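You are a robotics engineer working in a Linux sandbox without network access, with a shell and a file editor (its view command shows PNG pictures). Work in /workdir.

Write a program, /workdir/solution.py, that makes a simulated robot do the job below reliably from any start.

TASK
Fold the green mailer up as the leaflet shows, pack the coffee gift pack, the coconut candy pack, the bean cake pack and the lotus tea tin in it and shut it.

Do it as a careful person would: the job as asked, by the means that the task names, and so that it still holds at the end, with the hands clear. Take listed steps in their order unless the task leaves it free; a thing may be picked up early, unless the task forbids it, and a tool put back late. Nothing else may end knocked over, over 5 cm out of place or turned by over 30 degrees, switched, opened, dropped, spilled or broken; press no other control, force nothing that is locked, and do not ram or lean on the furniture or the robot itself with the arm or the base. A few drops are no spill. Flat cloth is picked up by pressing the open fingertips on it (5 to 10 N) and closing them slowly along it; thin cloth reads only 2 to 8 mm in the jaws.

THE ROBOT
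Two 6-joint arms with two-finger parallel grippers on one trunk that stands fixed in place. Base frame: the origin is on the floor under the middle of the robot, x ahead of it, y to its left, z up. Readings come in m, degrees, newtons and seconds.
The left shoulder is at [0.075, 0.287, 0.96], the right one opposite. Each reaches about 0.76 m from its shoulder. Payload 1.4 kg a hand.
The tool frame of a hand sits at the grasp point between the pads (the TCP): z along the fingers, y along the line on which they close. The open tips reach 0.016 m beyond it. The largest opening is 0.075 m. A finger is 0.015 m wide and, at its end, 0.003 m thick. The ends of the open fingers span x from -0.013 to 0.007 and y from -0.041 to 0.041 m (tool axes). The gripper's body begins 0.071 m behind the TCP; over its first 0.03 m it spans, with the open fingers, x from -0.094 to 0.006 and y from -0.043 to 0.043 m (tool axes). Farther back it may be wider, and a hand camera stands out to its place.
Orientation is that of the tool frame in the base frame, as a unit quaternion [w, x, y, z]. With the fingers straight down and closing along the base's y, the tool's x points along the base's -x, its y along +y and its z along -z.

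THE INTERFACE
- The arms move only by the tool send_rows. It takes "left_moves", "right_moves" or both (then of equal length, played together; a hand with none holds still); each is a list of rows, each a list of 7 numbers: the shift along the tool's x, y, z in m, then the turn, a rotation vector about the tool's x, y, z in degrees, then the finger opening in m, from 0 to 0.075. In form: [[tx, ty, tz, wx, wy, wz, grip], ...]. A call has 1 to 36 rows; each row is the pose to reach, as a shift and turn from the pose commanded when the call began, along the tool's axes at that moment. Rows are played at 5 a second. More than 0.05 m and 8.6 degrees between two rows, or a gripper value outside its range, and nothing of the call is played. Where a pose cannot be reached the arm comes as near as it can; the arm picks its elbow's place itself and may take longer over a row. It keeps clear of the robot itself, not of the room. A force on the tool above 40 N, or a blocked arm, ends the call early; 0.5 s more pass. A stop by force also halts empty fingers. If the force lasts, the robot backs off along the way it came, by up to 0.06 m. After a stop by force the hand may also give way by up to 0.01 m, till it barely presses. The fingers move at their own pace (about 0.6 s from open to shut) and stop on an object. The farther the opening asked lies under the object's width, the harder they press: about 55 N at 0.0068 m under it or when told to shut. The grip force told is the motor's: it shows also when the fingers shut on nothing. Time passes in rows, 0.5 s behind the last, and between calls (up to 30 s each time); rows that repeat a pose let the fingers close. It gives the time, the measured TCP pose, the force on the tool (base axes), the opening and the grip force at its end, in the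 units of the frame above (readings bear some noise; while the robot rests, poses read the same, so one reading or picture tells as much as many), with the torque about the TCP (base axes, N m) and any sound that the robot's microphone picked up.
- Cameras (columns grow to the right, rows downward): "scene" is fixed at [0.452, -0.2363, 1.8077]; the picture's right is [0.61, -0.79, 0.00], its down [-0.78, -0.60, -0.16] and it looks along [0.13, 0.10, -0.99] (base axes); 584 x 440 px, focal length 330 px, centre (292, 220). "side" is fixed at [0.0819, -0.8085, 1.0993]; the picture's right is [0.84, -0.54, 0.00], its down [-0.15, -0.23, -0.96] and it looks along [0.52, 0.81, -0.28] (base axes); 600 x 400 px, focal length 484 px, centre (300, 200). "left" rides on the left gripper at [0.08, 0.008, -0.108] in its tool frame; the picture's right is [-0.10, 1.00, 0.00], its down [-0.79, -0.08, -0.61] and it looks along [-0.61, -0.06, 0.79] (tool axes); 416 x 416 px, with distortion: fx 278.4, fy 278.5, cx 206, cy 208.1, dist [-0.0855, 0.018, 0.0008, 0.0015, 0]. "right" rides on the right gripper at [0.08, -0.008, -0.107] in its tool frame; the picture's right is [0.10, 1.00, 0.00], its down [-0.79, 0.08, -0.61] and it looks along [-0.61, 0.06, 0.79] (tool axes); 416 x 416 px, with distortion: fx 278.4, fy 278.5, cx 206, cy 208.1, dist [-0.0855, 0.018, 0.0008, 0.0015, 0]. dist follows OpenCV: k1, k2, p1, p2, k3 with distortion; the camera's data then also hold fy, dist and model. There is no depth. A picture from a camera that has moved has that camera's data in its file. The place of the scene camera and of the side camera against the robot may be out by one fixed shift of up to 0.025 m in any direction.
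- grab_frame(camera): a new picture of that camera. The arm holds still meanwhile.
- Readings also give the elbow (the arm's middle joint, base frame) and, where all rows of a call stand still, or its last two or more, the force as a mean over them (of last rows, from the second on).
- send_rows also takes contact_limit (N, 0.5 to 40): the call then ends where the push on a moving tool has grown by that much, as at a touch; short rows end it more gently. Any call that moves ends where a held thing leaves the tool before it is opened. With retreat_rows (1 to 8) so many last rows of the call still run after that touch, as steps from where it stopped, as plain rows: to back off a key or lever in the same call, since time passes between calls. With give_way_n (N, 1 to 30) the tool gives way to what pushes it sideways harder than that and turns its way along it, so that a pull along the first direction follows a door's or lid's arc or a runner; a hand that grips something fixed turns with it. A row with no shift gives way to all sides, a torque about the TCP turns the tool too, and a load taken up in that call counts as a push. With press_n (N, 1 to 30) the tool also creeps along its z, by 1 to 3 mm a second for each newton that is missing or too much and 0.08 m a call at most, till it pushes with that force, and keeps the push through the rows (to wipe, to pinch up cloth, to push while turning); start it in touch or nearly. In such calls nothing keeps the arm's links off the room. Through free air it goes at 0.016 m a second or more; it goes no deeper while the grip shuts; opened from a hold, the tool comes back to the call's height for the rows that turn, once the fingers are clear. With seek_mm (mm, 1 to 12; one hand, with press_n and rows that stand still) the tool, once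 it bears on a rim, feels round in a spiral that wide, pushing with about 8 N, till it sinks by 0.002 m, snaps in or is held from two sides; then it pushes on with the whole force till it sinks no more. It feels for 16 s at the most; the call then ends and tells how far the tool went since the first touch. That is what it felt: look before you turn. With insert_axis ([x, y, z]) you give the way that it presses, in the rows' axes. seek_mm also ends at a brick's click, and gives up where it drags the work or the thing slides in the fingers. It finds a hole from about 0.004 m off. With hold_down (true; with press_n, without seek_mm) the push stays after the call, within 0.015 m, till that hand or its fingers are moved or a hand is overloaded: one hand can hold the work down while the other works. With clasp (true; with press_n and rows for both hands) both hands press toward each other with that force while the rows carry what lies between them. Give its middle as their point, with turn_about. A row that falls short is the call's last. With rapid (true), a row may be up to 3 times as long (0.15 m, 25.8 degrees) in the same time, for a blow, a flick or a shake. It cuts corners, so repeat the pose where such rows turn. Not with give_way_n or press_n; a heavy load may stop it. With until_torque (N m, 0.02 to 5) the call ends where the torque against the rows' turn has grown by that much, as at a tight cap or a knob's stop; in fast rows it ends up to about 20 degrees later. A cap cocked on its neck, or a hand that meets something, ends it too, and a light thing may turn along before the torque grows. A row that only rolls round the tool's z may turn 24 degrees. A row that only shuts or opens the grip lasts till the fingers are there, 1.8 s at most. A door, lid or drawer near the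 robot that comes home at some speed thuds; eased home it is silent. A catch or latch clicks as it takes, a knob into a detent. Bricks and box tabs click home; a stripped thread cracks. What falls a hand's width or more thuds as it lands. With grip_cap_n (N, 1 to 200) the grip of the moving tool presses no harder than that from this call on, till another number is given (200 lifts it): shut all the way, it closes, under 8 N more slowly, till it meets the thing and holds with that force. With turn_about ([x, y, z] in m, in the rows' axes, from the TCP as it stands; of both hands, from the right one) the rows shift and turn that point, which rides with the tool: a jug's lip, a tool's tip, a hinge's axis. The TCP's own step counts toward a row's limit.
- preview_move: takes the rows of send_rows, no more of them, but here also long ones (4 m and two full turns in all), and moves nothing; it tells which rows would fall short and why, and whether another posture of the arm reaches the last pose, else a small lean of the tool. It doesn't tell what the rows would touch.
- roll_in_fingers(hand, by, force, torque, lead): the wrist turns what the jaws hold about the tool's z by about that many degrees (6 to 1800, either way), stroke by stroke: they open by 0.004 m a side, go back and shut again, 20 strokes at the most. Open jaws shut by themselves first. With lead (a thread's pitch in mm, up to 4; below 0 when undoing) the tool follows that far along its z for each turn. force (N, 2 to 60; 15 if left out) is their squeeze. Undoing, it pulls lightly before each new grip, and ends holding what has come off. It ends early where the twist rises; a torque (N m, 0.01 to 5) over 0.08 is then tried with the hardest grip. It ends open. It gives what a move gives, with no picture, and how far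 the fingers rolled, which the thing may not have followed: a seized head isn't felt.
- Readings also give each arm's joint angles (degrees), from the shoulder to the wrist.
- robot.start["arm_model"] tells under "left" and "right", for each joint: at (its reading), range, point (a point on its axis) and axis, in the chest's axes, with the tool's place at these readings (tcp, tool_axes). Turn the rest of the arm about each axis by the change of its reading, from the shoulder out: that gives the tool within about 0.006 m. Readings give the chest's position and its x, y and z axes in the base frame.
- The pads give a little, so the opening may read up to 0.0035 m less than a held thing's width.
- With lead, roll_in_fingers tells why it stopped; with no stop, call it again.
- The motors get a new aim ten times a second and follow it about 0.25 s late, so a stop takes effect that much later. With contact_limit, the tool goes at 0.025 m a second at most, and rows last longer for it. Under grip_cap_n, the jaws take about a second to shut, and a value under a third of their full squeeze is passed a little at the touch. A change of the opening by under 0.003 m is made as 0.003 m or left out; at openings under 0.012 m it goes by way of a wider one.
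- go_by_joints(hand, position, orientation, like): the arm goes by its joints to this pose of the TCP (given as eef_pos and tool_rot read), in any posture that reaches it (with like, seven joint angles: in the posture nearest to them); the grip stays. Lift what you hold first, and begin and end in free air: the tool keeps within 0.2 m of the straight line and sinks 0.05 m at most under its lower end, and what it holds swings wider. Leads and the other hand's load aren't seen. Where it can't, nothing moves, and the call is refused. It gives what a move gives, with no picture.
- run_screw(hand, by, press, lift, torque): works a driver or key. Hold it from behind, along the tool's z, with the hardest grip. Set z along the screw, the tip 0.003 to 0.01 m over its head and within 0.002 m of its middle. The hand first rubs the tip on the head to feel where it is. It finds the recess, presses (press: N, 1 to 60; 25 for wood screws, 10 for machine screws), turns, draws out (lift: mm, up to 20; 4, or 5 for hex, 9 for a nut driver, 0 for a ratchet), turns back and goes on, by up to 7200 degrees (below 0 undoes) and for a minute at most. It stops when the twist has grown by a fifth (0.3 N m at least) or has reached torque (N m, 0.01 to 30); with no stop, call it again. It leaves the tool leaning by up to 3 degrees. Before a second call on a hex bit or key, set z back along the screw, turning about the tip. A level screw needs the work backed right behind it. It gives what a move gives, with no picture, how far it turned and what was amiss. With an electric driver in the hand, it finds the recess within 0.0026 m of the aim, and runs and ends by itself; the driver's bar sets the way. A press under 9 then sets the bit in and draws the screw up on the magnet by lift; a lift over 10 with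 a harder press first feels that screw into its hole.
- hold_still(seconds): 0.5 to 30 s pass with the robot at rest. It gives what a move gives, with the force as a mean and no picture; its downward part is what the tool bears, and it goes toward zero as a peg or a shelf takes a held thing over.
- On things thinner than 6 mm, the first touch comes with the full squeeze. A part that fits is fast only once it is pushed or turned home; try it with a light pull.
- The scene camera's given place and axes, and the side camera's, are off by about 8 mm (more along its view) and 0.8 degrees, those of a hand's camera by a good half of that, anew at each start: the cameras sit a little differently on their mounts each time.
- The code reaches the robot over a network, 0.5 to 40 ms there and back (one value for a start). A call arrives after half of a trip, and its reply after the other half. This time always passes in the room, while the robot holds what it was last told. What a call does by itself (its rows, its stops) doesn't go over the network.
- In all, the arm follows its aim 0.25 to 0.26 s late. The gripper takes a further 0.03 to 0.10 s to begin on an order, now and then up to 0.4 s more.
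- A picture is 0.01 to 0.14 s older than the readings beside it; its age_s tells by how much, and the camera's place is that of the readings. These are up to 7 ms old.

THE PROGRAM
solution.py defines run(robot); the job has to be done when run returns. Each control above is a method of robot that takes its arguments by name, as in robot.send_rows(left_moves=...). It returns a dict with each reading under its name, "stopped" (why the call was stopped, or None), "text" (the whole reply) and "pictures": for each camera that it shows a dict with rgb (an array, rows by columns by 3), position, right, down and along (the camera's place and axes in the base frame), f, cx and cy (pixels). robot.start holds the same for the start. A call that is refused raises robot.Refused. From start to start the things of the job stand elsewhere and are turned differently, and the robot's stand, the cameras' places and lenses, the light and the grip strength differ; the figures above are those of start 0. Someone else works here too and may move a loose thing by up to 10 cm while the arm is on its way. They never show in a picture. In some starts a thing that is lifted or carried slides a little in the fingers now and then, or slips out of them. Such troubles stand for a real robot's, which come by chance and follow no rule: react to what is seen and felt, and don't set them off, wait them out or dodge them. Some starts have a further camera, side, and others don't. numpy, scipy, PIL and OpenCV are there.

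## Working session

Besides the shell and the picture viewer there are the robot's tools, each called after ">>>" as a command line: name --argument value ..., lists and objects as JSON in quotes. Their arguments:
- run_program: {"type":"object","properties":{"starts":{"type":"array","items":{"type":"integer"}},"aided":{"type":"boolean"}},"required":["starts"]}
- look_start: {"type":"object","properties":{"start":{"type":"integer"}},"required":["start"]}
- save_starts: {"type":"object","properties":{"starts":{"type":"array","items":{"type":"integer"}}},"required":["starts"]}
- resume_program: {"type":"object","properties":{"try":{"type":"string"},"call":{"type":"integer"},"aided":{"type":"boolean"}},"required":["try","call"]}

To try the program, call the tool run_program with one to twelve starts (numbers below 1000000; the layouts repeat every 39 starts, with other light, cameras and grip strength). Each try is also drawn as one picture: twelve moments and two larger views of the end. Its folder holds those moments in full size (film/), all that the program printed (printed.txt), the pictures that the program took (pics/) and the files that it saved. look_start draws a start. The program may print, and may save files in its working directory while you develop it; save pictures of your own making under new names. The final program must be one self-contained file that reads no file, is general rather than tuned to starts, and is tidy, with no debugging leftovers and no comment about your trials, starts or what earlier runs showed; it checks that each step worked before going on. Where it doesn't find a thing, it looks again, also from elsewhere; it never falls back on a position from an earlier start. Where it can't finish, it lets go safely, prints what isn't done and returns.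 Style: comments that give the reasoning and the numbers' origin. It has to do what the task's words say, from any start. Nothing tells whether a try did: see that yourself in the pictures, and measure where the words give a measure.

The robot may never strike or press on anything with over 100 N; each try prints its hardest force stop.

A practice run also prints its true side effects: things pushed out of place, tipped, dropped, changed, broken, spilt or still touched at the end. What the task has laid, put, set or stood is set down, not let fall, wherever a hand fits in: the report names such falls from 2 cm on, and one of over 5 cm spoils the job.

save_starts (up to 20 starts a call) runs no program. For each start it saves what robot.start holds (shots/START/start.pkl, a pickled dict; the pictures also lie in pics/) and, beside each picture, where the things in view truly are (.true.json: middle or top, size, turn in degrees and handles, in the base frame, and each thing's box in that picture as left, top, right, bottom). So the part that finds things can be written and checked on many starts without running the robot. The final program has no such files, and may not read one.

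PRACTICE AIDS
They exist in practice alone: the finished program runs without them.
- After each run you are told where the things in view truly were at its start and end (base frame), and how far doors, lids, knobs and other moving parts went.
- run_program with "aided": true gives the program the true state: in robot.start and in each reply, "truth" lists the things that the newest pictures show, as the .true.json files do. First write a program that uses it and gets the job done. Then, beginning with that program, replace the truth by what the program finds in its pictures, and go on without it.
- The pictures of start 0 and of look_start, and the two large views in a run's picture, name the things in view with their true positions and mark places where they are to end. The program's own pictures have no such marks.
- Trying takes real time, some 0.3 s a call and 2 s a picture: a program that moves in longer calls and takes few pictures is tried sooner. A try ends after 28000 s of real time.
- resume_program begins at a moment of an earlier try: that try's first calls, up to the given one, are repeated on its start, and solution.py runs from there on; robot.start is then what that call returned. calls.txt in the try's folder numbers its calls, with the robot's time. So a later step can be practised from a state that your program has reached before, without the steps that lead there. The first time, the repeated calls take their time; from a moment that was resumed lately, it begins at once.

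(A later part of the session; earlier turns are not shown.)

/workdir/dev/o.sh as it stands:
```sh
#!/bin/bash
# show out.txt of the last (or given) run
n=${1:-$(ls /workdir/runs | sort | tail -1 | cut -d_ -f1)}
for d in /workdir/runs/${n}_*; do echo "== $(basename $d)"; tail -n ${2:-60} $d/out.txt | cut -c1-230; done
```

```bash
cd /workdir && cat src/f_fold.py
```

```text
# ---------------------------------------------------------------- folding

class Half:
    """Steps are written for the mailer's left half, worked by the left hand while the right one
    holds; this mirrors them for the other half."""

    def __init__(self, body, side):
        self.body, self.side, self.s = body, side, SIGN[side]
        self.worker, self.holder = body.arms[side], body.other(side)

    def aim(self, p, attitude, gap=0.0, force=(0, 0, 0), finger=0):
        """An aim in the mailer's frame. `finger` 1 or -1 picks the pad on that side of the tool's y."""
        place, mirror = self.body.mailer.place, np.array([1, self.s, 1])
        R = attitude if isinstance(attitude, np.ndarray) else lean(*attitude)
        R = place[:3, :3] @ (R * np.outer(mirror, mirror))
        return Aim(apply(place, mirror * p), R, gap, place[:3, :3] @ (mirror * force),
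                   TIP + (0, self.s * finger * gap / 2, 0))

    def reached(self, arm):
        """Where the point that an arm last aimed with now is, in the mailer's frame."""
        return apply(inverse(self.body.mailer.place), arm.here(arm.aim.tip).p) * (1, self.s, 1)

    def move(self, work=None, hold=None, **how):
        ways = {arm.side: way for arm, way in ((self.worker, work), (self.holder, hold)) if way}
        return self.body.move(**ways, **how)

    def travel(self, work=None, hold=None):
        for arm, aim in ((self.holder, hold), (self.worker, work)):
            if aim and not self.body.travel(**{arm.side: aim}):
                return False
        return True


def observe(body, cameras=('scene',), **folds):
    """Brings the mailer's place, and the creases named with their spreads, up to date."""
    folds = {name.replace('_', ' '): spread for name, spread in folds.items()}
    pictures = [body.look(camera) for camera in cameras]
    fit = Fit(pictures, body.mailer, place=(6, 2), folds=folds, pixels=8)
    if not agrees(fit, 60):
        fit = Fit(pictures, search(pictures[0], body.mailer, 130, range(-40, 41, 3)), place=(6, 2), folds=folds)
    body.mailer = fit.mailer
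    return fit


def touch_down(aim, force):
    """Aims that bring a fingertip down on a spot and load it. The last millimetres go slowly,
    since a quicker landing is read as a blow."""
    return [aim.but((0, 0, z)) for z in (8, 4.5, 2, 0)] + [aim.but(force=(0, 0, -1.5)), aim.but(force=(0, 0, -force))]


def square_up(body, target, spot=None):
    """Drags the blank with both hands, pressing on two spots, until it lies square at the target."""
    for _ in range(8):
        start = body.mailer.place
        angle, shift = yaw_of(inverse(start) @ target), (target - start)[:3, 3]
        if abs(angle) < 2.5 and np.abs(shift).max() < 9:
            return
        x, y = spot or (np.clip(420 - start[0, 3], 0, 150), 75)
        spots = {side: np.array([x, y * s, CARD + 1]) for side, s in SIGN.items()}
        share = min(1, 80 / max(np.linalg.norm(apply(target, p) - apply(start, p)) for p in spots.values()))
        goal = pose(start[:3, 3] + share * shift, start[:3, :3] @ rot_z(share * angle))
        above, down, drag, up = {}, {}, {}, {}
        for side, p in spots.items():
            # Card grips the table about as well as the fingertips grip card: it follows by 70 %.
            way = apply(goal, p) - apply(start, p)
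            way = way / 0.7 + 4 * unit(way)
            first = Aim(apply(start, p) - 0.15 * way, lean(-90 * SIGN[side], 32, 0), 0)
            last, pull = first.but(way), 2.5 * (unit(way) - UP)
            above[side], down[side] = first.but((0, 0, 25)), touch_down(first, 2.5)
            drag[side] = [first.but(force=pull), last.but(force=pull), last.but(force=-2.5 * UP)]
            up[side] = [last, last.but((0, 0, 25))]
        for side in SIGN:
            body.travel(**{side: above[side]})
        if body.move(**down) and body.move(step=12, **drag):
            body.mailer.place = goal
        body.move(**up)
        observe(body)
        check('slid')
    raise Failed('the blank does not slide square')


def press(half, p, attitude, gap=0.0, force=12):
    """The holding hand pins the card to the table with its fingertips."""
    spot = half.aim((*p, CARD + 1), attitude, gap)
    half.travel(hold=spot.but((0, 0, 28)))
    half.move(hold=touch_down(spot, force))


def let_go(half, away=(0, 0, 30)):
    light = half.holder.aim.but(force=(0, 0, 0))
    away = half.aim(away, (0, 0, 0)).p - half.body.mailer.place[:3, 3]
    half.move(hold=[light.but(force=-2 * UP), light, light.but(10 * UP), light.but(away)], step=25)


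def catch_edge(half, x, y, attitude, gap, push):
    """Nothing gets under a flap that lies flat on the table. So a finger is pressed against its cut
    edge, from outside along y, and takes it up by friction. Returns the finger's y and z at the touch."""
    def pad(y, z, inward=0.0, up=0.0):
        return half.aim((x, y, z), attitude, gap, (0, -inward, up), 1)

    half.travel(pad(y + 10, 30))
    half.move([pad(y + 10, z) for z in (9, 6, 4, 2)] + [pad(y + 10, 2, 0, -1)], rest=1)
    low = half.reached(half.worker)[2]
    # A tip that slides quickly over the table rises and misses the edge; one that starts up quickly loses it.
    half.move([pad(y + 9, low, 0, -1.5), pad(y + 2, low, 2, -1.5), pad(y, low, 4, -1.5), pad(y, low, push + 1, -1.5)],
              step=1.3, rest=1)
    y = half.reached(half.worker)[1]
    half.move([pad(y, low, push)], rest=1)
    half.move([pad(y, low + 5, push, 0.3)], step=1.25)
    check('edge y %.1f z %.1f' % (y, low))
    return y, low


def lift_wing(half):
    """Bends the lid's wing up far enough for its crease to keep a bend."""
    attitude, radius = (-13, 35, 0), 140 - WING_Y
    y, low = catch_edge(half, 180, 140, attitude, 60, 6)
    half.move([half.aim((180, y - radius + radius * cos(a), low + radius * sin(a)), attitude, 60,
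                        rot_x(0.6 * a) @ (0, -6, 1), 1) for a in range(10, 43, 4)], step=5)
    y, z = half.reached(half.worker)[1:]
    half.move([half.worker.aim.but(force=(0, 0, 0))]
              + [half.aim(p, attitude, 60, finger=1) for p in ((180, y + 15, z + 5), (180, 155, z + 15))], step=12)


def between(table, at):
    """Reads a row of numbers off a table {key: row} between its keys."""
    return tuple(np.interp(at, list(table), column) for column in zip(*table.values()))


def fork(half, angle, gap, finger=1, radius=110, y=75, force=(0, 0), at=None):
    """The working hand round the lid from its side. Finger 1 is the one behind the lid; the
    force is given toward the robot and downward."""
    roll, rise = between({0: (0, -10), 20: (5, -6), 50: (35, 5), 70: (62, 15), 85: (85, 20), 115: (115, 24),
                          135: (135, 30)}, angle)
    R = rot_y(-roll) @ rot_z(-rise) @ lean(-90, np.interp(angle, (0, 20, 50, 80), (66, 75, 82, 90)), 0)
    lid = rot_y(-angle)
    p = np.array([WALL_X, y, CARD / 2]) + lid @ (radius, 0, -finger * CARD / 2)
    return half.aim(p if at is None else at, R, gap, (-force[0], 0, -force[1]), finger)


def fold_back_wall(half):
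    press(half, (180, -40), (25, 35, 20), force=9)
    lift_wing(half)
    let_go(half)
    check('wing')
    press(half, (-10, -30), (30, 38, 60), force=10)
    half.travel(fork(half, 0, OPEN, at=(178, 160, 30)))
    half.move([fork(half, 0, OPEN, at=(178, y, z)) for y, z in ((155, 9), (150, 5.5), (145, 3.5))], step=12)
    half.move([fork(half, 0, OPEN, at=p) for p in ((178, 110, 3.5), (172, 75, 5))], step=6)
    check('under')
    half.move([fork(half, a, np.interp(a, (20, 80), (OPEN, 20))) for a in range(5, 91, 5)], step=15)
    check('raised')


def facing(forward, tilt):
    """Jaws that close along x, the fingertips swung forward and toward the middle; the camera is outside."""
    return rot_y(-forward) @ lean(-90, tilt, -90)


def pinch(half, angle, gap=0, push=0, rise=28, y=72):
    """The working hand square on the lid. It pushes along the lid, whose crease would buckle otherwise."""
    along = rot_y(-angle) @ (1, 0, 0)
    return half.aim((WALL_X, y, CARD / 2) + 112 * along, rot_y(-angle) @ rot_z(-rise) @ lean(-90, 90, 0), gap, -push * along)


# A wall springs back by 40 % of its fold, so it has to go to 150 degrees to stay upright. From
# 135 on its ears bear on the side flaps. Angles, and the N mm they took in pressing trials:
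OVER_FOLD = ((138, 330), (143, 600), (147, 950), (151, 1350))


def crease_back_wall(half):
    """Rolls the lid over with the far hand; the near one, which can push harder, presses the wall."""
    body, near = half.body, Half(half.body, half.holder.side)
    half.move([pinch(half, 90, 20)])
    half.move([pinch(half, 90)], rest=2)
    half.move([pinch(half, 90, push=6)])
    let_go(half, (-20, -40, 50))
    park(body, near.side)
    rolled = [pinch(half, a).but(force=-6 * UP) for a in range(90, 136, 5)]
    half.move(rolled, step=15, rest=1)
    body.mailer.folds['back'] = 135
    observe(body, back=3, lid=3)
    check('over')

    def on(angle, force=0.0, off=0.0):
        p = (WALL_X, 20, CARD / 2) + rot_y(-angle) @ (50, 0, -4.5 - off)
        return near.aim(p, facing(0, 22), 0, rot_y(-angle - 6) @ UP * force)

    near.travel(on(133, 0, 30))
    near.move([on(133, 0, 4), on(134, 2)], step=5)
    for angle, torque in OVER_FOLD:
        near.move([on(angle + 2, torque / 50)], step=3, rest=2)
        check('press %d' % angle)
    near.move([on(146, 10), on(138, 3), on(133, 0, 8), on(133, 0, 40)], step=10)
    near.move([near.worker.aim.but((0, -20 * half.s, 40))])
    park(body, near.side)
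    half.move([aim.but(force=-2 * UP) for aim in rolled[::-1]], step=15)
    half.move([pinch(half, 90), pinch(half, 90, 25)], rest=2)
    body.mailer.folds['back'] = 88
    observe(body, back=4, lid=3)
    check('back')


def fold_front_wall(half, target):
    """The front wall lies flat and nothing gets under it. But with the back wall set, laying the lid
    back tips the floor up, and the near hand can pinch the front wall in the air."""
    body, near = half.body, Half(half.body, half.holder.side)
    half.move([pinch(half, 75, 25, rise=20)] + [fork(half, a, 25, -1) for a in range(65, 24, -5)], step=10, rest=1)
    body.mailer.folds.update(floor=56, back=72, lid=0)
    observe(body, floor=8, back=8, lid=2)
    tilt, radius = body.mailer.folds['floor'], 44
    check('tipped %.0f' % tilt)

    def grip(tilt, angle, gap=0, radius=radius, down=0):
        p = (WALL_X, 20, CARD / 2) + rot_y(tilt) @ (-2 * WALL_X, 0, 0) + rot_y(angle) @ (-radius, 0, 0)
        return near.aim(p, facing(90 - angle, 22), gap, -down * UP)

    seized = [grip(tilt, tilt, gap, r).but(R=grip(tilt, 64).R) for gap, r in ((OPEN, 95), (OPEN, radius), (0, radius))]
    near.travel(seized[0])
    near.move(seized[1:2], rest=1)
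    near.move(seized[2:], rest=3)
    check('gripped')
    body.mailer.place = target
    lowering = ((0.8 * tilt, 66, 35), (0.6 * tilt, 68, 45), (0.45 * tilt, 72, 55), (0.27 * tilt, 76, 65), (8, 80, 72))
    near.move([grip(t, a) for t, a, _ in lowering], [fork(half, lid, 25, 0) for _, _, lid in lowering], step=12)
    near.move([grip(3, 82), grip(0, 85), grip(0, 90, down=5)], [pinch(half, 75, 25, rise=20)], step=4, rest=1)
    body.mailer.folds.update(floor=0, front=90, back=75)
    at = near.reached(near.worker)
    radius = at[2] - CARD / 2
    body.mailer.place = target @ pose((at[0] + WALL_X, 0, 0))
    check('landed')
    half.move([pinch(half, 75, rise=20)], rest=2)
    half.move([pinch(half, 75, push=7, rise=20)])
    near.move([grip(0, a, 0, radius, 4) for a in (96, 102, 107)], step=6, rest=1)
    check('rolled')

    def on(angle, force, forward=0, gap=40, off=0):
        """The pad that is nearer the robot, on the wall's outer face."""
        p = (-WALL_X, 20, CARD / 2) + rot_y(angle) @ (-radius - 2, 0, -CARD / 2 - off)
        return near.aim(p, facing(forward, 22), gap, rot_y(angle + 5) @ UP * force, -1)

    near.move([on(107, 4, -17, 0), on(112, 4.5, -16, 10), on(118, 5, -13, 22), on(126, 5, -8), on(134, 5.5)], step=3, rest=1)
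    check('opened')
    for angle, torque in OVER_FOLD:
        near.move([on(angle + 2, torque / radius)], step=3, rest=2)
        check('press %d' % angle)
    near.move([on(146, 10), on(138, 4), on(125, 2), on(110, 1, gap=60), on(90, 0, gap=60, off=12)], step=10)
    near.move([near.worker.aim.but((0, 0, 45))])
    half.move([pinch(half, 76, rise=20), pinch(half, 86, rise=20), pinch(half, 86, 50, rise=20)], rest=1)
    half.move([pinch(half, 86, 50, rise=20, y=165)])
    park(body)
    body.mailer.folds.update(front=87, back=85)
    observe(body, front=6, back=6, lid=5)
    check('walls')


def wall_grip(half, gap=0, down=0, z=32, tilt=0):
    """The holding hand on the top of the front wall; `tilt` tips the box about its back edge."""
    p = (WALL_X, -55, 0) + rot_y(tilt) @ (-2 * WALL_X, 0, z)
    return half.aim(p, rot_y(tilt - 2) @ lean(90, 32, 90), gap, -down * UP)


def hold_wall(half):
    """Pinched and pressed down, the box can neither slide nor turn."""
    half.travel(hold=wall_grip(half, 50, z=85))
    half.move(hold=[wall_grip(half, 50)])
    half.move(hold=[wall_grip(half)], rest=2)
    half.move(hold=[wall_grip(half, down=10)])


def release_wall(half):
    light = half.holder.aim.but(force=(0, 0, 0))
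    half.move(hold=[light])
    half.move(hold=[light.but(gap=40)], rest=1)
    half.move(hold=[light.but((0, -20 * half.s, 55), gap=40)])


def fold_ear(half, end):
    """Sweeps the ear at the front (end -1) or back (1) in, and on to 168 degrees; it springs back to 88.
    The fingertips stay low, where they hardly tilt the wall."""
    name = f'{half.side} {"front" if end < 0 else "back"} ear'

    def behind(angle, push=0.0, z=15, off=0, attitude=None):
        along, normal = np.array([-end * sin(angle), cos(angle), 0]), np.array([-end * cos(angle), -sin(angle), 0])
        p = (end * WALL_X, EAR_Y, z) + np.interp(angle, (20, 90), (41, 36)) * along - (4.5 + 2 * sin(angle) ** 2 + off) * normal
        forward = np.interp(angle, (0, 170), (14, -8)) if end < 0 else 25
        return half.aim(p, attitude or facing(forward, 38), 0, push * normal)

    if end < 0:
        half.travel(behind(-35, z=65))
        half.move([behind(-35)], step=15)
        first = -30
    else:
        # The lid's wing hangs over this ear: a flatter hand has to bring it out from under it first.
        def flat(angle, push=0.0):
            return behind(angle, push, attitude=(np.interp(angle, (20, 85), (-84, -66)), 52, np.interp(angle, (20, 85), (0, 24))))
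        out = np.array([0, 35 * half.s, 10])
        half.travel(flat(-35).but(out))
        half.move([flat(-35)], step=15)
        half.move([flat(a, np.interp(a, (0, 30), (0, 1.5))) for a in range(-30, 101, 10)], step=8, rest=1)
        check('stroke')
        half.move([flat(50), flat(50).but(2 * out)], step=20)
        half.body.mailer.folds[name] = 55
        half.travel(behind(45, z=30).but(out))
        half.move([behind(45).but(out / 2), behind(50)], step=12)
        first = 60
    half.move([behind(a, np.interp(a, (0, 30), (0, 1.5))) for a in (*range(first, 161, 10), 168)], step=8, rest=1)
    check('ear')
    half.move([behind(a, off=3) for a in range(150, 89, -20)] + [behind(105, off=22, z=40).but((-end * 10, 0, 0))], step=15)
    half.body.mailer.folds[name] = 88


def fold_side(half):
    """Raises the side flap, rolls its inner wall over the ears, and squeezes the two walls together."""
    def jaws(y, z, tilt, gap=0.0, force=(0, 0)):
        """The tip of the inner finger; the hand leans forward too, to stay clear of the lid."""
        return half.aim((-20, y, z), rot_y(-15) @ lean(-90, tilt, 0), gap, (0, *force), -1)

    def under(angle, radius=102):
        return jaws(SIDE_Y + radius * cos(angle) + 4 * sin(angle), radius * sin(angle) + 1, np.interp(angle, (20, 90), (45, 30)),
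                    force=(-0.6 * sin(angle), 0.6 * cos(angle)))

    def over(angle):
        """The inner wall is this far from upright. The outer finger stays behind the outer wall."""
        radius, tilt = np.interp(angle, (0, 90), (42, 36)), np.interp(angle, (90, 120, 145, 175), (30, 20, 10, 0))
        normal = np.array([-cos(angle), -sin(angle)])
        y, z = (np.interp(angle, (0, 180), (SIDE_Y, 96.5)), 60) + radius * np.array([-sin(angle), cos(angle)]) - 3 * normal
        return jaws(y, z, tilt, max(0, SIDE_Y + 2 - y) / cos(tilt), 1.3 * normal)

    # Tipping the box by its front wall takes the flap off the table, so the fingers can get under it.
    half.travel(jaws(243, 30, 45))
    half.move(hold=[wall_grip(half)])
    half.move([jaws(238, 8, 47)], [wall_grip(half, tilt=t) for t in (5, 10, 15)], step=10, rest=1)
    check('tipped')
    half.move([jaws(216, 7, 47), under(9), under(14)], step=6)
    check('under')
    half.move([under(18), under(22), under(26)], [wall_grip(half, tilt=t) for t in (10, 5, 0)], step=10)
    half.move(hold=[wall_grip(half, down=10)])
    half.move([under(a) for a in range(34, 91, 8)], step=12)
    check('side up')
    for k in (60, 120, 150, 180):
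        half.move([over(a) for a in range(k - (50 if k <= 120 else 20), k + 1, 10)], step=7)
        check('over %d' % k)

    def squeeze(y, gap, down=0):
        return half.aim((-18, y, 24), rot_y(-15) @ lean(0, 0, 0), gap, -down * UP)

    half.move([squeeze(100, 5)], rest=2)
    check('squeezed gap %.1f' % half.worker.gap)
    half.move([squeeze(100, 5, 5), squeeze(95, 5, 5), squeeze(105, 5, 5), squeeze(100, 5)], step=2.5)
    check('rocked')
    half.move([squeeze(100, 36)], rest=2)
    half.move([half.worker.aim.but((0, 0, 55))])
    half.body.mailer.folds.update({f'{half.side} {name}': 90 for name in ('outer', 'top', 'inner')})
    check('side')
```

```bash
cd /workdir && cat src/b_box.py src/c_body.py && cat dev/x9.py dev/harness.py
```

```text
# ---------------------------------------------------------------- the mailer
# Mailer frame: origin on the table under the middle of the floor, x toward the lid, y to the
# left. The outline and creases were measured on rectified pictures of the flat blank. A crease's
# angle is 0 when flat and 90 in the finished box. The floor's "crease" is its tilt off the table.

CARD = 2.6
WALL_X, EAR_Y, SIDE_Y, LID_X, TUCK_X, WING_Y = 56.5, 100.0, 103.3, 114.1, 224.0, 92.4
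TOP_Y, INNER_Y, RIM_Y = 161.3, 168.1, 222.6


def both_halves(half):
    return half + [(x, -y) for x, y in half[::-1] if y]


def make_panels():
    """name: (parent, point on the crease, its axis, outline on the flat blank), parents first."""
    panels = {
        'floor': (None, (WALL_X, 0), (0, 1), both_halves([(-WALL_X, SIDE_Y), (WALL_X, SIDE_Y)])),
        'front': ('floor', (-WALL_X, 0), (0, 1), both_halves([(-LID_X, EAR_Y), (-WALL_X, EAR_Y)])),
        'back': ('floor', (WALL_X, 0), (0, -1), both_halves([(WALL_X, EAR_Y), (LID_X, EAR_Y)])),
        'lid': ('back', (LID_X, 0), (0, -1), both_halves([(LID_X, WING_Y), (TUCK_X, WING_Y)])),
        'tuck': ('lid', (TUCK_X, 0), (0, -1), both_halves(
            [(TUCK_X, 86.7), (255, 86.7), (265.3, 84), (272.6, 76.7), (275.3, 66.5)]))}
    ear = [(59.5, EAR_Y), (59.5, 148), (62, 150.8), (96.5, 150.8), (109.7, 126), (112, EAR_Y)]
    wing = [(116.5, WING_Y), (117.6, 101.3), (126.6, 114.4), (139.8, 126.3), (160, 140), (200, 140),
            (216.5, WING_Y)]
    for side, s in SIGN.items():
        for name, parent, crease, outline in (
                ('front ear', 'front', EAR_Y, [(-x, y) for x, y in ear]),
                ('back ear', 'back', EAR_Y, ear),
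                ('wing', 'lid', WING_Y, wing),
                ('outer', 'floor', SIDE_Y, [(-57.3, SIDE_Y), (-57.3, TOP_Y), (57.3, TOP_Y), (57.3, SIDE_Y)]),
                ('top', side + ' outer', TOP_Y, [(-53.3, TOP_Y), (-53.3, INNER_Y), (53.3, INNER_Y), (53.3, TOP_Y)]),
                ('inner', side + ' top', INNER_Y, [(-53, INNER_Y), (-49.8, RIM_Y), (49.8, RIM_Y), (53, INNER_Y)])):
            panels[f'{side} {name}'] = (parent, (0, s * crease), (s, 0), [(x, s * y) for x, y in outline])
    return panels


PANELS = make_panels()
PANEL_LOW = np.array([np.min(p[3], 0) for p in PANELS.values()])
PANEL_HIGH = np.array([np.max(p[3], 0) for p in PANELS.values()])


class Mailer:
    """Where the mailer lies and how far each crease is folded, as far as is known."""

    def __init__(self, place, folds=None):
        self.place = place
        self.folds = dict.fromkeys(PANELS, 0.0)
        self.folds.update(folds or {})

    def frames(self):
        """For each panel, the pose that takes a point of the flat blank to where it now is."""
        frames = {}
        for name, fold in self.folds.items():
            parent, point, axis, _ = PANELS[name]
            R = turn(np.array([*axis, 0.0]) * math.radians(fold))
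            pivot = np.array([*point, CARD / 2])
            frames[name] = frames.get(parent, self.place) @ pose(pivot - R @ pivot, R)
        return frames


def panel_gaps(frames, points):
    """Distances from points to the rectangles round the panels (frames stacked in PANELS' order)."""
    local = np.einsum('kpi,kij->kpj', points[None] - frames[:, None, :3, 3], frames[:, :3, :3])
    flat = local[..., :2] - np.clip(local[..., :2], PANEL_LOW[:, None], PANEL_HIGH[:, None])
    return np.sqrt((flat ** 2).sum(-1) + (local[..., 2] - CARD / 2) ** 2) - CARD / 2


# ---------------------------------------------------------------- moving

# Stiffness of the joints in N m / rad, found by pressing on the table. A push is made by
# commanding each joint beyond its place by torque / stiffness.
STIFFNESS = np.array([80.0, 80.0, 80.0, 10.0, 10.0, 10.0])
# An arm counts as blocked when it trails its command by some 100 mm, which limits a push.
MOST_GIVE = 80.0
# Each joint rests this far short of its command (friction; for the first also play in the gear).
LAG = np.radians([0.25, 0.38, 0.27, 0.24, 0.25, 0.22])
PLAY = np.radians([0.13, 0, 0, 0, 0, 0])
# How far the links give under load unseen by the motors, per N m; fitted to hand-camera pictures.
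FLEX = np.radians([0.0, 0.05, 0.08, 0.4, 1.0, 0.0])
# The same fit puts the shoulders this far off their nominal place (mm, then radians).
USUAL_SEAT = np.array([3.0, 1.0, -3.0, 0.0, -0.0213, 0.0])
TIP = np.array([0.0, 0.0, 16.0])
OPEN = 75.0
# Balls (x, y, z, radius in the tool frame) that cover the hand; a finger's y counts from its pad.
FINGER_BALLS = np.array([[0, 1, 11, 6], [-3, 2, 0, 8], [-3, 3, -13, 9], [-19, 3, -14, 10], [-7, 7, -32, 13],
                         [-35, 7, -34, 14], [-58, 10, -52, 16], [-10, 10, -52, 16]], float)
HAND_BALLS = np.array([[x, y, -80, 27] for x in (-16, -44, -72) for y in (-22, 22)]
                      + [[-44, 0, -120, 35], [-44, 0, -166, 35], [88, 0, -122, 20], [50, 0, -125, 14],
                         [15, 0, -125, 14]], float)
# The robot's own deck, seen in the scene camera: it reaches out to here and is this high.
DECK_X, DECK_Z = 170.0, 900.0


def ball_gap(a, b):
    return (np.linalg.norm(a[:, None, :3] - b[None, :, :3], axis=2) - a[:, None, 3] - b[None, :, 3]).min()


class Aim:
    """A wish for one hand: its point `tip` at p, turned to R, pushing with `force`."""

    def __init__(self, p, R, gap, force=(0, 0, 0), tip=TIP):
        self.p, self.R, self.gap = np.array(p, float), R, float(gap)
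        self.force, self.tip = np.array(force, float), np.array(tip, float)

    def tool(self):
        return pose(self.p - self.R @ self.tip, self.R)

    def but(self, shift=(0, 0, 0), **changes):
        new = Aim(self.p + shift, self.R, self.gap, self.force, self.tip)
        for name, value in changes.items():
            setattr(new, name, value if name == 'gap' else np.array(value, float))
        return new

    def toward(self, other, t):
        start = apply(self.tool(), other.tip)
        return Aim(start + t * (other.p - start), self.R @ turn(t * turn_vector(self.R.T @ other.R)),
                   self.gap + t * (other.gap - self.gap), self.force + t * (other.force - self.force), other.tip)


def seat_pose(seat):
    return pose(SHOULDER_Z * UP) @ nudge(seat) @ pose(-SHOULDER_Z * UP)


class Arm:
    """One arm's readings, its last command, and what is known of its errors."""

    def __init__(self, side, reply):
        self.side = side
        self.seat = seat_pose(USUAL_SEAT)
        self.offsets = np.zeros(6)      # true joint angles less the read ones
        self.mount = np.eye(4)          # how the hand's camera sits off its given place
        self.heading = np.zeros(6)      # the way each joint last turned, -1 to 1
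        self.note(reply)
        self.gap_command = min(OPEN, self.gap)
        self.aim = Aim((0, 0, 0), np.eye(3), 0)
        self.lose_track()

    def note(self, reply):
        self.read = pose(np.array(reply[self.side + '_eef_pos']) * 1000,
                         from_quaternion(reply[self.side + '_tool_rot']))
        self.q_read = solve(self.side, self.read)[0]
        self.gap = reply[self.side + '_finger_gap'] * 1000

    def lose_track(self):
        """After a call was cut short, the robot's command is only known to be near the reading."""
        self.command, self.q_motor, self.exact = self.read, self.q_read, False
        self.aim = self.here(self.aim.tip)

    def loaded_joints(self):
        """The read joint angles with the links' give added, but not yet the offsets."""
        weight = torques(self.side, self.q_read, TIP, np.zeros(3))[0]
        return self.q_read + FLEX * (weight - STIFFNESS * (self.q_motor - self.q_read)) - PLAY * self.heading

    def joints(self):
        return self.loaded_joints() + self.offsets

    def tool(self):
        return self.seat @ forward(self.side, self.joints())

    def here(self, tip=TIP):
        T = self.tool()
        return Aim(apply(T, tip), T[:3, :3], self.gap_command, tip=tip)

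    def solve(self, aim):
        """True joint angles for an aim, the motors' angles that bring it about, and the room left."""
        q, room = solve(self.side, inverse(self.seat) @ aim.tool())
        weight, push = torques(self.side, q, aim.tip, aim.force)
        give = np.linalg.norm((forward(self.side, q + push / STIFFNESS) - forward(self.side, q))[:3, 3])
        push = push * MOST_GIVE / max(give, MOST_GIVE)
        motor = q - self.offsets - FLEX * (weight - push) + push / STIFFNESS
        return q, motor, min(room + 3, solve(self.side, forward(self.side, motor))[1])

    def balls(self, q=None, gap=None):
        """Balls that cover the arm from the elbow on."""
        T, axes, joints = chain(self.side, self.joints() if q is None else q)
        finger = FINGER_BALLS + (0, (self.gap if gap is None else gap) / 2, 0, 0)
        hand = np.vstack([finger, finger * (1, -1, 1, 1), HAND_BALLS])
        hand[:, :3] = apply(T, hand[:, :3])
        forearm = [[*(joints[3] + t * (joints[2] - joints[3])), 38] for t in (0, 0.25, 0.5, 0.75, 1)]
        balls = np.vstack([hand, forearm, [*(joints[4] - 55 * axes[4]), 35]])
        balls[:, :3] = apply(self.seat, balls[:, :3])
        return balls

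    def track(self, motors, gaps):
        """Rows through these motor angles: split to a row's limits, and ahead by the joints' lag."""
        rows = []
        for motor, gap in zip(motors, gaps):
            start = self.q_motor
            step = inverse(forward(self.side, start)) @ forward(self.side, motor)
            parts = math.ceil(max(np.linalg.norm(step[:3, 3]) / 38, np.linalg.norm(turn_vector(step[:3, :3])) / 0.11,
                                  1e-6))
            self.heading = np.clip(self.heading + (motor - start) / 0.003, -1, 1)
            rows += [(forward(self.side, start + (motor - start) * (i + 1) / parts + LAG * self.heading), gap)
                     for i in range(parts)]
            self.q_motor = motor
        return rows


class Body:
    """Both arms: turns aims into rows and keeps track of what was commanded."""

    def __init__(self, robot):
        self.robot = robot
        self.arms = {side: Arm(side, robot.start) for side in SIGN}
        self.mailer = None
        self.reply = robot.start
        self.scene_mount = np.eye(4)
        self.casts = dict.fromkeys(('scene', 'left', 'right'), (0.0, 0.0, 0.0))

    def look(self, camera):
        data = self.robot.grab_frame(camera=camera)['pictures'][camera]
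        if camera == 'scene':
            return Picture(data, given_camera(data) @ self.scene_mount, self.casts[camera], (0.5, 0.02))
        arm = self.arms[camera]
        place = arm.tool() @ inverse(arm.read) @ given_camera(data) @ arm.mount
        return Picture(data, place, self.casts[camera], (1.0, 0.25))

    def other(self, side):
        return self.arms['left' if side == 'right' else 'right']

    def note(self, reply):
        self.reply = reply
        for arm in self.arms.values():
            arm.note(reply)

    def play(self, tracks, **options):
        """Plays lists of (pose, gap) commands, one list a hand. False if they were cut short."""
        count = max(map(len, tracks.values()))
        tracks = {side: track + track[-1:] * (count - len(track)) for side, track in tracks.items()}
        for first in range(0, count, 36):
            moves = {}
            for side, track in tracks.items():
                back = inverse(self.arms[side].command)
                moves[side + '_moves'] = [
                    [*map(float, (back @ T)[:3, 3] / 1000), *map(float, np.degrees(turn_vector((back @ T)[:3, :3]))),
                     min(max(gap, 0.0), OPEN) / 1000] for T, gap in track[first:first + 36]]
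            self.note(self.robot.send_rows(**moves, **options))
            short = any('out of reach' in key for key in self.reply)
            for side, track in tracks.items():
                arm = self.arms[side]
                arm.command, arm.gap_command = track[first:first + 36][-1]
                if short or self.reply['stopped']:
                    arm.lose_track()
            if short or self.reply['stopped']:
                return False
        return True

    def move(self, step=20.0, swing=7.0, rest=0, options=None, **ways):
        """Moves the hands in straight lines through their aims, by `step` mm or `swing` degrees a row."""
        plans = {}
        for side, way in ways.items():
            arm, aims = self.arms[side], []
            for goal in way:
                start = aims[-1] if aims else arm.aim
                count = math.ceil(max(np.linalg.norm(goal.p - apply(start.tool(), goal.tip)) / step,
                                      math.degrees(np.linalg.norm(turn_vector(start.R.T @ goal.R))) / swing,
                                      np.linalg.norm(goal.force - start.force) / 8, 1e-6) - 1e-7)
                aims += [start.toward(goal, (i + 1) / count) for i in range(count)]
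            _, motors, rooms = zip(*map(arm.solve, aims))
            if min(rooms) < 0:
                raise Failed(f'the {side} hand cannot reach where it is needed')
            plans[side] = motors, aims
        return self.follow(plans, rest, options or {})

    def follow(self, plans, rest, options):
        tracks = {}
        for side, (motors, aims) in plans.items():
            rows = self.arms[side].track(motors, [aim.gap for aim in aims])
            tracks[side] = rows + rows[-1:] * rest
            self.arms[side].aim = aims[-1]
        return self.play(tracks, **options)

    def clearance(self, side, q, gap, frames, others):
        """How far an arm at these true joint angles stays from everything it should not touch."""
        mine = self.arms[side].balls(q, gap)
        centres, radii = mine[:, :3], mine[:, 3]
        deck = np.hypot(np.maximum(centres[:, 0] - DECK_X, 0), np.maximum(centres[:, 2] - DECK_Z, 0))
        gaps = [(centres[:, 2] - radii).min() - TABLE - 10, (deck - radii).min(), ball_gap(mine, others) - 15]
        if frames is not None:
            gaps.append((panel_gaps(frames, centres) - radii).min())
        return min(gaps)

    def route(self, side, goal, gap):
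        """True joint angles that lead to the goal through free air, by way of random higher
        postures if the direct way is barred. Near both ends only their own clearance is asked."""
        start = self.arms[side].joints()
        frames = self.mailer and np.array(list(self.mailer.frames().values()))
        others = self.other(side).balls()
        ends = [(q, self.clearance(side, q, gap, frames, others)) for q in (start, goal)]

        def free(a, b):
            for t in np.linspace(0, 1, 2 + int(np.abs(b - a).max() / 0.04))[1:]:
                q = a + t * (b - a)
                wanted = min([25.0] + [room - 2 + 25 * np.abs(q - end).max() for end, room in ends])
                if self.clearance(side, q, gap, frames, others) < wanted:
                    return False
            return True

        if free(start, goal):
            return []
        random = np.random.default_rng(0)
        for attempt in range(400):
            spread = 0.1 + attempt / 400
            stops = []
            for t in ((0.5,), (0.1, 0.9))[attempt % 2]:
                lift = random.uniform(0, spread)
                q = start + (t + random.normal(0, 0.15)) * (goal - start) + random.normal(0, spread / 3, 6)
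                stops.append(np.clip(q + lift * np.array([0, -1, 0, 1, 0, 0]), LIMITS[:, 0] + 0.1, LIMITS[:, 1] - 0.1))
            if all(free(a, b) for a, b in zip([start] + stops, stops + [goal])):
                return stops
        raise Failed(f'the {side} hand finds no free way')

    def travel(self, rest=0, **goals):
        """Takes hands through free air to their aims, by the joints."""
        plans = {}
        for side, aim in goals.items():
            arm = self.arms[side]
            q, motor, room = arm.solve(aim)
            if room < 0:
                raise Failed(f'the {side} hand cannot reach where it is needed')
            stops = [arm.q_motor] + [stop + motor - q for stop in self.route(side, q, aim.gap)] + [motor]
            motors = [a + t * (b - a) for a, b in zip(stops, stops[1:])
                      for t in np.linspace(0, 1, 2 + int(np.abs(b - a).max() / 0.35))[1:]]
            plans[side] = motors, [aim] * len(motors)
        if not self.follow(plans, rest, {}):
            return False
        for side in goals:
            arm = self.arms[side]
            if not arm.exact:   # rows are relative; only this call takes a pose as it is
                self.note(self.robot.go_by_joints(hand=side, position=list(map(float, arm.command[:3, 3] / 1000)),
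                                                  orientation=to_quaternion(arm.command[:3, :3])))
                arm.exact = True
        return True

def experiment(spy):
    b=begin(spy,'/workdir/runs/051_start17/state_ears.pkl')
    G.update(cams='scene',cp=('sides',),guard=40)
    for side in ('right','left'):
        half=Half(b,side);hold_wall(half);fold_side(half);release_wall(half)
        b.look('scene')
        if true_state(spy)[1].get(side+' outer',90)<60: return
    park(b);observe(b,front=5,back=5,lid=4);check('sides','scene side')

# ======== dev harness ========
import pickle, time, builtins, os, traceback, copy
np.set_printoptions(precision=1, suppress=True, linewidth=170)
def log(*a):
    open('out.txt', 'a').write(' '.join(str(x) for x in a) + '\n')
SHORT = {'front wall': 'front', 'back wall': 'back', 'lid': 'lid'}
for _s in SIGN:
    for _a, _b in (('front ear', 'front ear'), ('back ear', 'back ear'), ('outer wall', 'outer'), ('wall top', 'top'), ('inner wall', 'inner'), ('lid wing', 'wing')):
        SHORT[f'{_s} {_a}'] = f'{_s} {_b}'
class Spy:
    """records every call"""
    def __init__(s, robot):
        s.r = robot; s.start = robot.start; s.Refused = robot.Refused; s.n = 0; s.truth = robot.start.get('truth'); s.rec = []; s.t0 = time.time(); s.clock = robot.start['clock']; s.npic = 0
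    def __getattr__(s, name):
        f = getattr(s.r, name)
        def call(**kw):
            r = f(**kw); s.n += 1
            if r.get('truth'): s.truth = r['truth']
            s.clock = r.get('clock', s.clock)
            if name == 'grab_frame': s.npic += 1
            for k, v in r.items():
                if 'out of reach' in k or 'sound' in k or 'hear' in k or (k == 'stopped' and v): log('   !!', s.n, k[:30], str(v)[:200])
            return r
        return call
def true_state(spy):
    out = {}; box = None
    for t in spy.truth or []:
        n = t['name']
        if n == 'green mailer': box = t
        elif 'now' in t: out[SHORT.get(n[13:], n[13:])] = t['now']
    return box, out
def true_place(spy):
    box, _ = true_state(spy)
    return on_table(box['centre'][0] * 1e3, box['centre'][1] * 1e3, box['yaw'] + 90)
def state(spy):
    box, f = true_state(spy)
    s = ' '.join('%s=%.0f' % (''.join(w[0] for w in k.split()) if ' ' in k else k, v) for k, v in f.items() if abs(v) > 0.7)
    if box: s += ' box(%.0f %.0f %.0f y%.0f t%.0f)' % (box['centre'][0] * 1e3, box['centre'][1] * 1e3, box['centre'][2] * 1e3 - 721, (box['yaw'] + 270) % 360 - 180, box['tilt'])
    return s
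def variant(tag):
    for i in range(99):
        try: os.makedirs(f'/tmp/lock_{tag}_{i}'); return i
        except FileExistsError: pass
def run(robot):
    spy = Spy(robot)
    try: experiment(spy)
    except SystemExit: pass
    except Exception: log(traceback.format_exc()[-900:])
    log('end: calls', spy.n, 'pics', spy.npic, 'clock', spy.clock, 'real %.0f' % (time.time() - spy.t0))
G = {}
def check(tag='', cam=None):
    b = G['b']; spy = b.robot
    for c in (cam or G.get('cams') or '').split(): spy.grab_frame(camera=c)
    I = inverse(b.mailer.place)
    log('%3d %4.0fs' % (spy.n, spy.clock), tag, '|', *['%s%s' % (h[0], np.round(apply(I, a.here(a.aim.tip).p)).astype(int)) for h, a in b.arms.items() if np.linalg.norm(a.aim.p[:2] - b.mailer.place[:2, 3]) < 330], '|', state(spy),
        '| est(%.0f %.0f y%.1f)' % (*(G['gauge'] @ b.mailer.place)[:2, 3], yaw_of(G['gauge'] @ b.mailer.place)))
    if tag in G.get('cp', ()): checkpoint(tag.replace(' ', '_'))
    if G.get('guard') and true_state(spy)[0] and apart(true_place(spy), G['gauge'] @ b.mailer.place) > G['guard']: log('GUARD'); raise SystemExit
def dump_state(b):
    return dict(arms={h: {k: (v.__dict__ if k == 'aim' else v) for k, v in a.__dict__.items()} for h, a in b.arms.items()}, place=b.mailer.place, folds=b.mailer.folds,
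                rest={k: v for k, v in b.__dict__.items() if k not in ('robot', 'arms', 'mailer', 'reply')}, gauge=G.get('gauge'), n=b.robot.n, extra=G.get('extra'))
def load_state(b, S, cal_only=False):
    for h, a in b.arms.items():
        for k, v in S['arms'][h].items():
            if k == 'aim': v = Aim(**v)
            if not cal_only or k in ('seat', 'offsets', 'mount'): setattr(a, k, v)
        if cal_only: a.aim = a.here()
    b.mailer = Mailer(S['place'], S['folds']); b.__dict__.update(S['rest']); G['gauge'] = S['gauge']; G['extra'] = S.get('extra')
    if not cal_only: b.robot.n = S['n']
def checkpoint(name):
    b = G['b']; pickle.dump(dump_state(b), open(f'state_{name}.pkl', 'wb')); log('checkpoint', name, 'call', b.robot.n)
def begin(spy, resume=None):
    b = G['b'] = Body(spy)
    if resume:
        load_state(b, pickle.load(open(resume, 'rb'))); return b
    key = '/workdir/dev/cal/%.4f_%.4f_%.4f.pkl' % (*spy.start['left_eef_pos'][:2], spy.start['pictures']['scene']['rgb'].mean())
    G['goods'] = [t for t in spy.truth if 'mailer' not in t['name']]
    if os.path.exists(key):
        load_state(b, pickle.load(open(key, 'rb')), True); park(b)
    else:
        B = true_place(spy); calibrate(b); G['gauge'] = pose((B - b.mailer.place)[:3, 3]); pickle.dump(dump_state(b), open(key, 'wb'))
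        log('gauge', G['gauge'][:2, 3], '%.1f' % (yaw_of(B) - yaw_of(b.mailer.place)))
    return b
def true_folds(b, names=None):
    b.look('scene'); f = true_state(b.robot)[1]
    b.mailer.folds.update({k: v for k, v in f.items() if k in b.mailer.folds})
def true_mid(spy):
    L=pickle.load(open('/workdir/dev/layouts.pkl','rb'));c=[t for t in spy.start['truth'] if t['name']=='green mailer'][0]['centre']
    l=min(L.values(),key=lambda l:np.hypot(l['green mailer'][0]-c[0]*1e3,l['green mailer'][1]-c[1]*1e3))
    return (l['coffee gift pack'][1]-40+l['coconut candy pack'][1]+33)/2
```

```bash
cd /workdir && dev/o.sh 058 60; ls runs/058_start17/pics | tail -12; cat dev/mont.py
```

```text
== 058_start17
172  282s tipped | l[-44  54  61] r[ -19 -239    7] | lfe=87 front=87 lbe=84 back=75 box(400 -155 16 y-1 t16) | est(396 -152 y0.3)
174  284s under | l[-47  59  60] r[ -16 -212   23] | ri=4 lfe=87 front=90 rt=4 ro=7 lbe=84 rfe=88 back=75 box(398 -147 16 y0 t14) | est(396 -152 y0.3)
178  291s side up | l[-57  56  32] r[ -19 -108  103] | ri=6 lfe=87 rt=7 front=88 rfe=89 ro=82 lbe=84 rbe=87 box(399 -149 0 y0 t0) | est(396 -152 y0.3)
180  293s over 60 | l[-57  56  32] r[-20 -69  84] | ri=13 rt=44 lfe=87 rfe=90 ro=90 front=88 rbe=94 lbe=84 box(399 -149 0 y0 t0) | est(396 -152 y0.3)
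182  295s over 120 | l[-57  56  32] r[-19 -63  52] | rt=56 rfe=90 ri=58 ro=90 lfe=87 front=88 rbe=97 lbe=84 box(399 -149 0 y0 t0) | est(396 -152 y0.3)
184  296s over 150 | l[-57  56  32] r[-17 -73  39] | rfe=90 rt=46 ri=97 ro=90 lfe=87 rbe=91 front=88 lbe=84 box(399 -149 0 y0 t0) | est(396 -152 y0.3)
186  297s over 180 | l[-57  56  32] r[-16 -86  35] | rfe=90 rt=46 ri=115 ro=90 lfe=87 rbe=89 front=88 lbe=84 box(399 -149 0 y0 t0) | est(396 -152 y0.3)
188  298s squeezed gap 11.9 | l[-57  56  32] r[-16 -95  35] | rfe=90 rt=50 ri=121 ro=90 lfe=87 rbe=90 front=88 lbe=84 box(399 -149 0 y0 t0) | est(396 -152 y0.3)
190  301s rocked | l[-57  56  32] r[-15 -97  34] | rfe=90 rt=53 ri=124 ro=90 lfe=87 rbe=90 front=88 lbe=84 box(399 -149 1 y0 t0) | est(396 -152 y0.3)
193  304s side | l[-57  56  32] r[-19 -97  80] | ri=70 lfe=87 rfe=88 rt=31 front=88 ro=52 rbe=87 lbe=84 box(399 -149 0 y0 t0) | est(396 -152 y0.3)
end: calls 197 pics 11 clock 307.0 real 74
225_scene.json
225_scene.png
227_scene.json
227_scene.png
229_scene.json
229_scene.png
231_scene.json
231_scene.png
234_scene.json
234_scene.png
238_scene.json
238_scene.png
import sys,glob,os
from PIL import Image, ImageDraw
# usage: mont.py run cols scale names...
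run=sys.argv[1]; cols=int(sys.argv[2]); sc=float(sys.argv[3]); pats=sys.argv[4:]
d=sorted(glob.glob(f'runs/{run}_*'))[-1] if run!='last' else sorted(glob.glob('runs/*'),key=lambda s:int(os.path.basename(s).split('_')[0]))[-1]
fs=[]
for p in pats: fs+=sorted(glob.glob(f'{d}/pics/{p}.png')) or sorted(glob.glob(f'{d}/{p}.png')) or sorted(glob.glob(f'{d}/{p}.jpg'))
ims=[Image.open(f).convert('RGB') for f in fs]
ims=[im.resize((int(im.width*sc),int(im.height*sc)),Image.LANCZOS) for im in ims]
w=max(i.width for i in ims);h=max(i.height for i in ims)
W=Image.new('RGB',(w*min(cols,len(ims)),h*((len(ims)+cols-1)//cols)))
for k,(im,f) in enumerate(zip(ims,fs)):
    ImageDraw.Draw(im).text((3,3),os.path.basename(f),fill=(255,255,0));W.paste(im,((k%cols)*w,(k//cols)*h))
W.save('v/m.png');print(d,len(ims),W.size)
```

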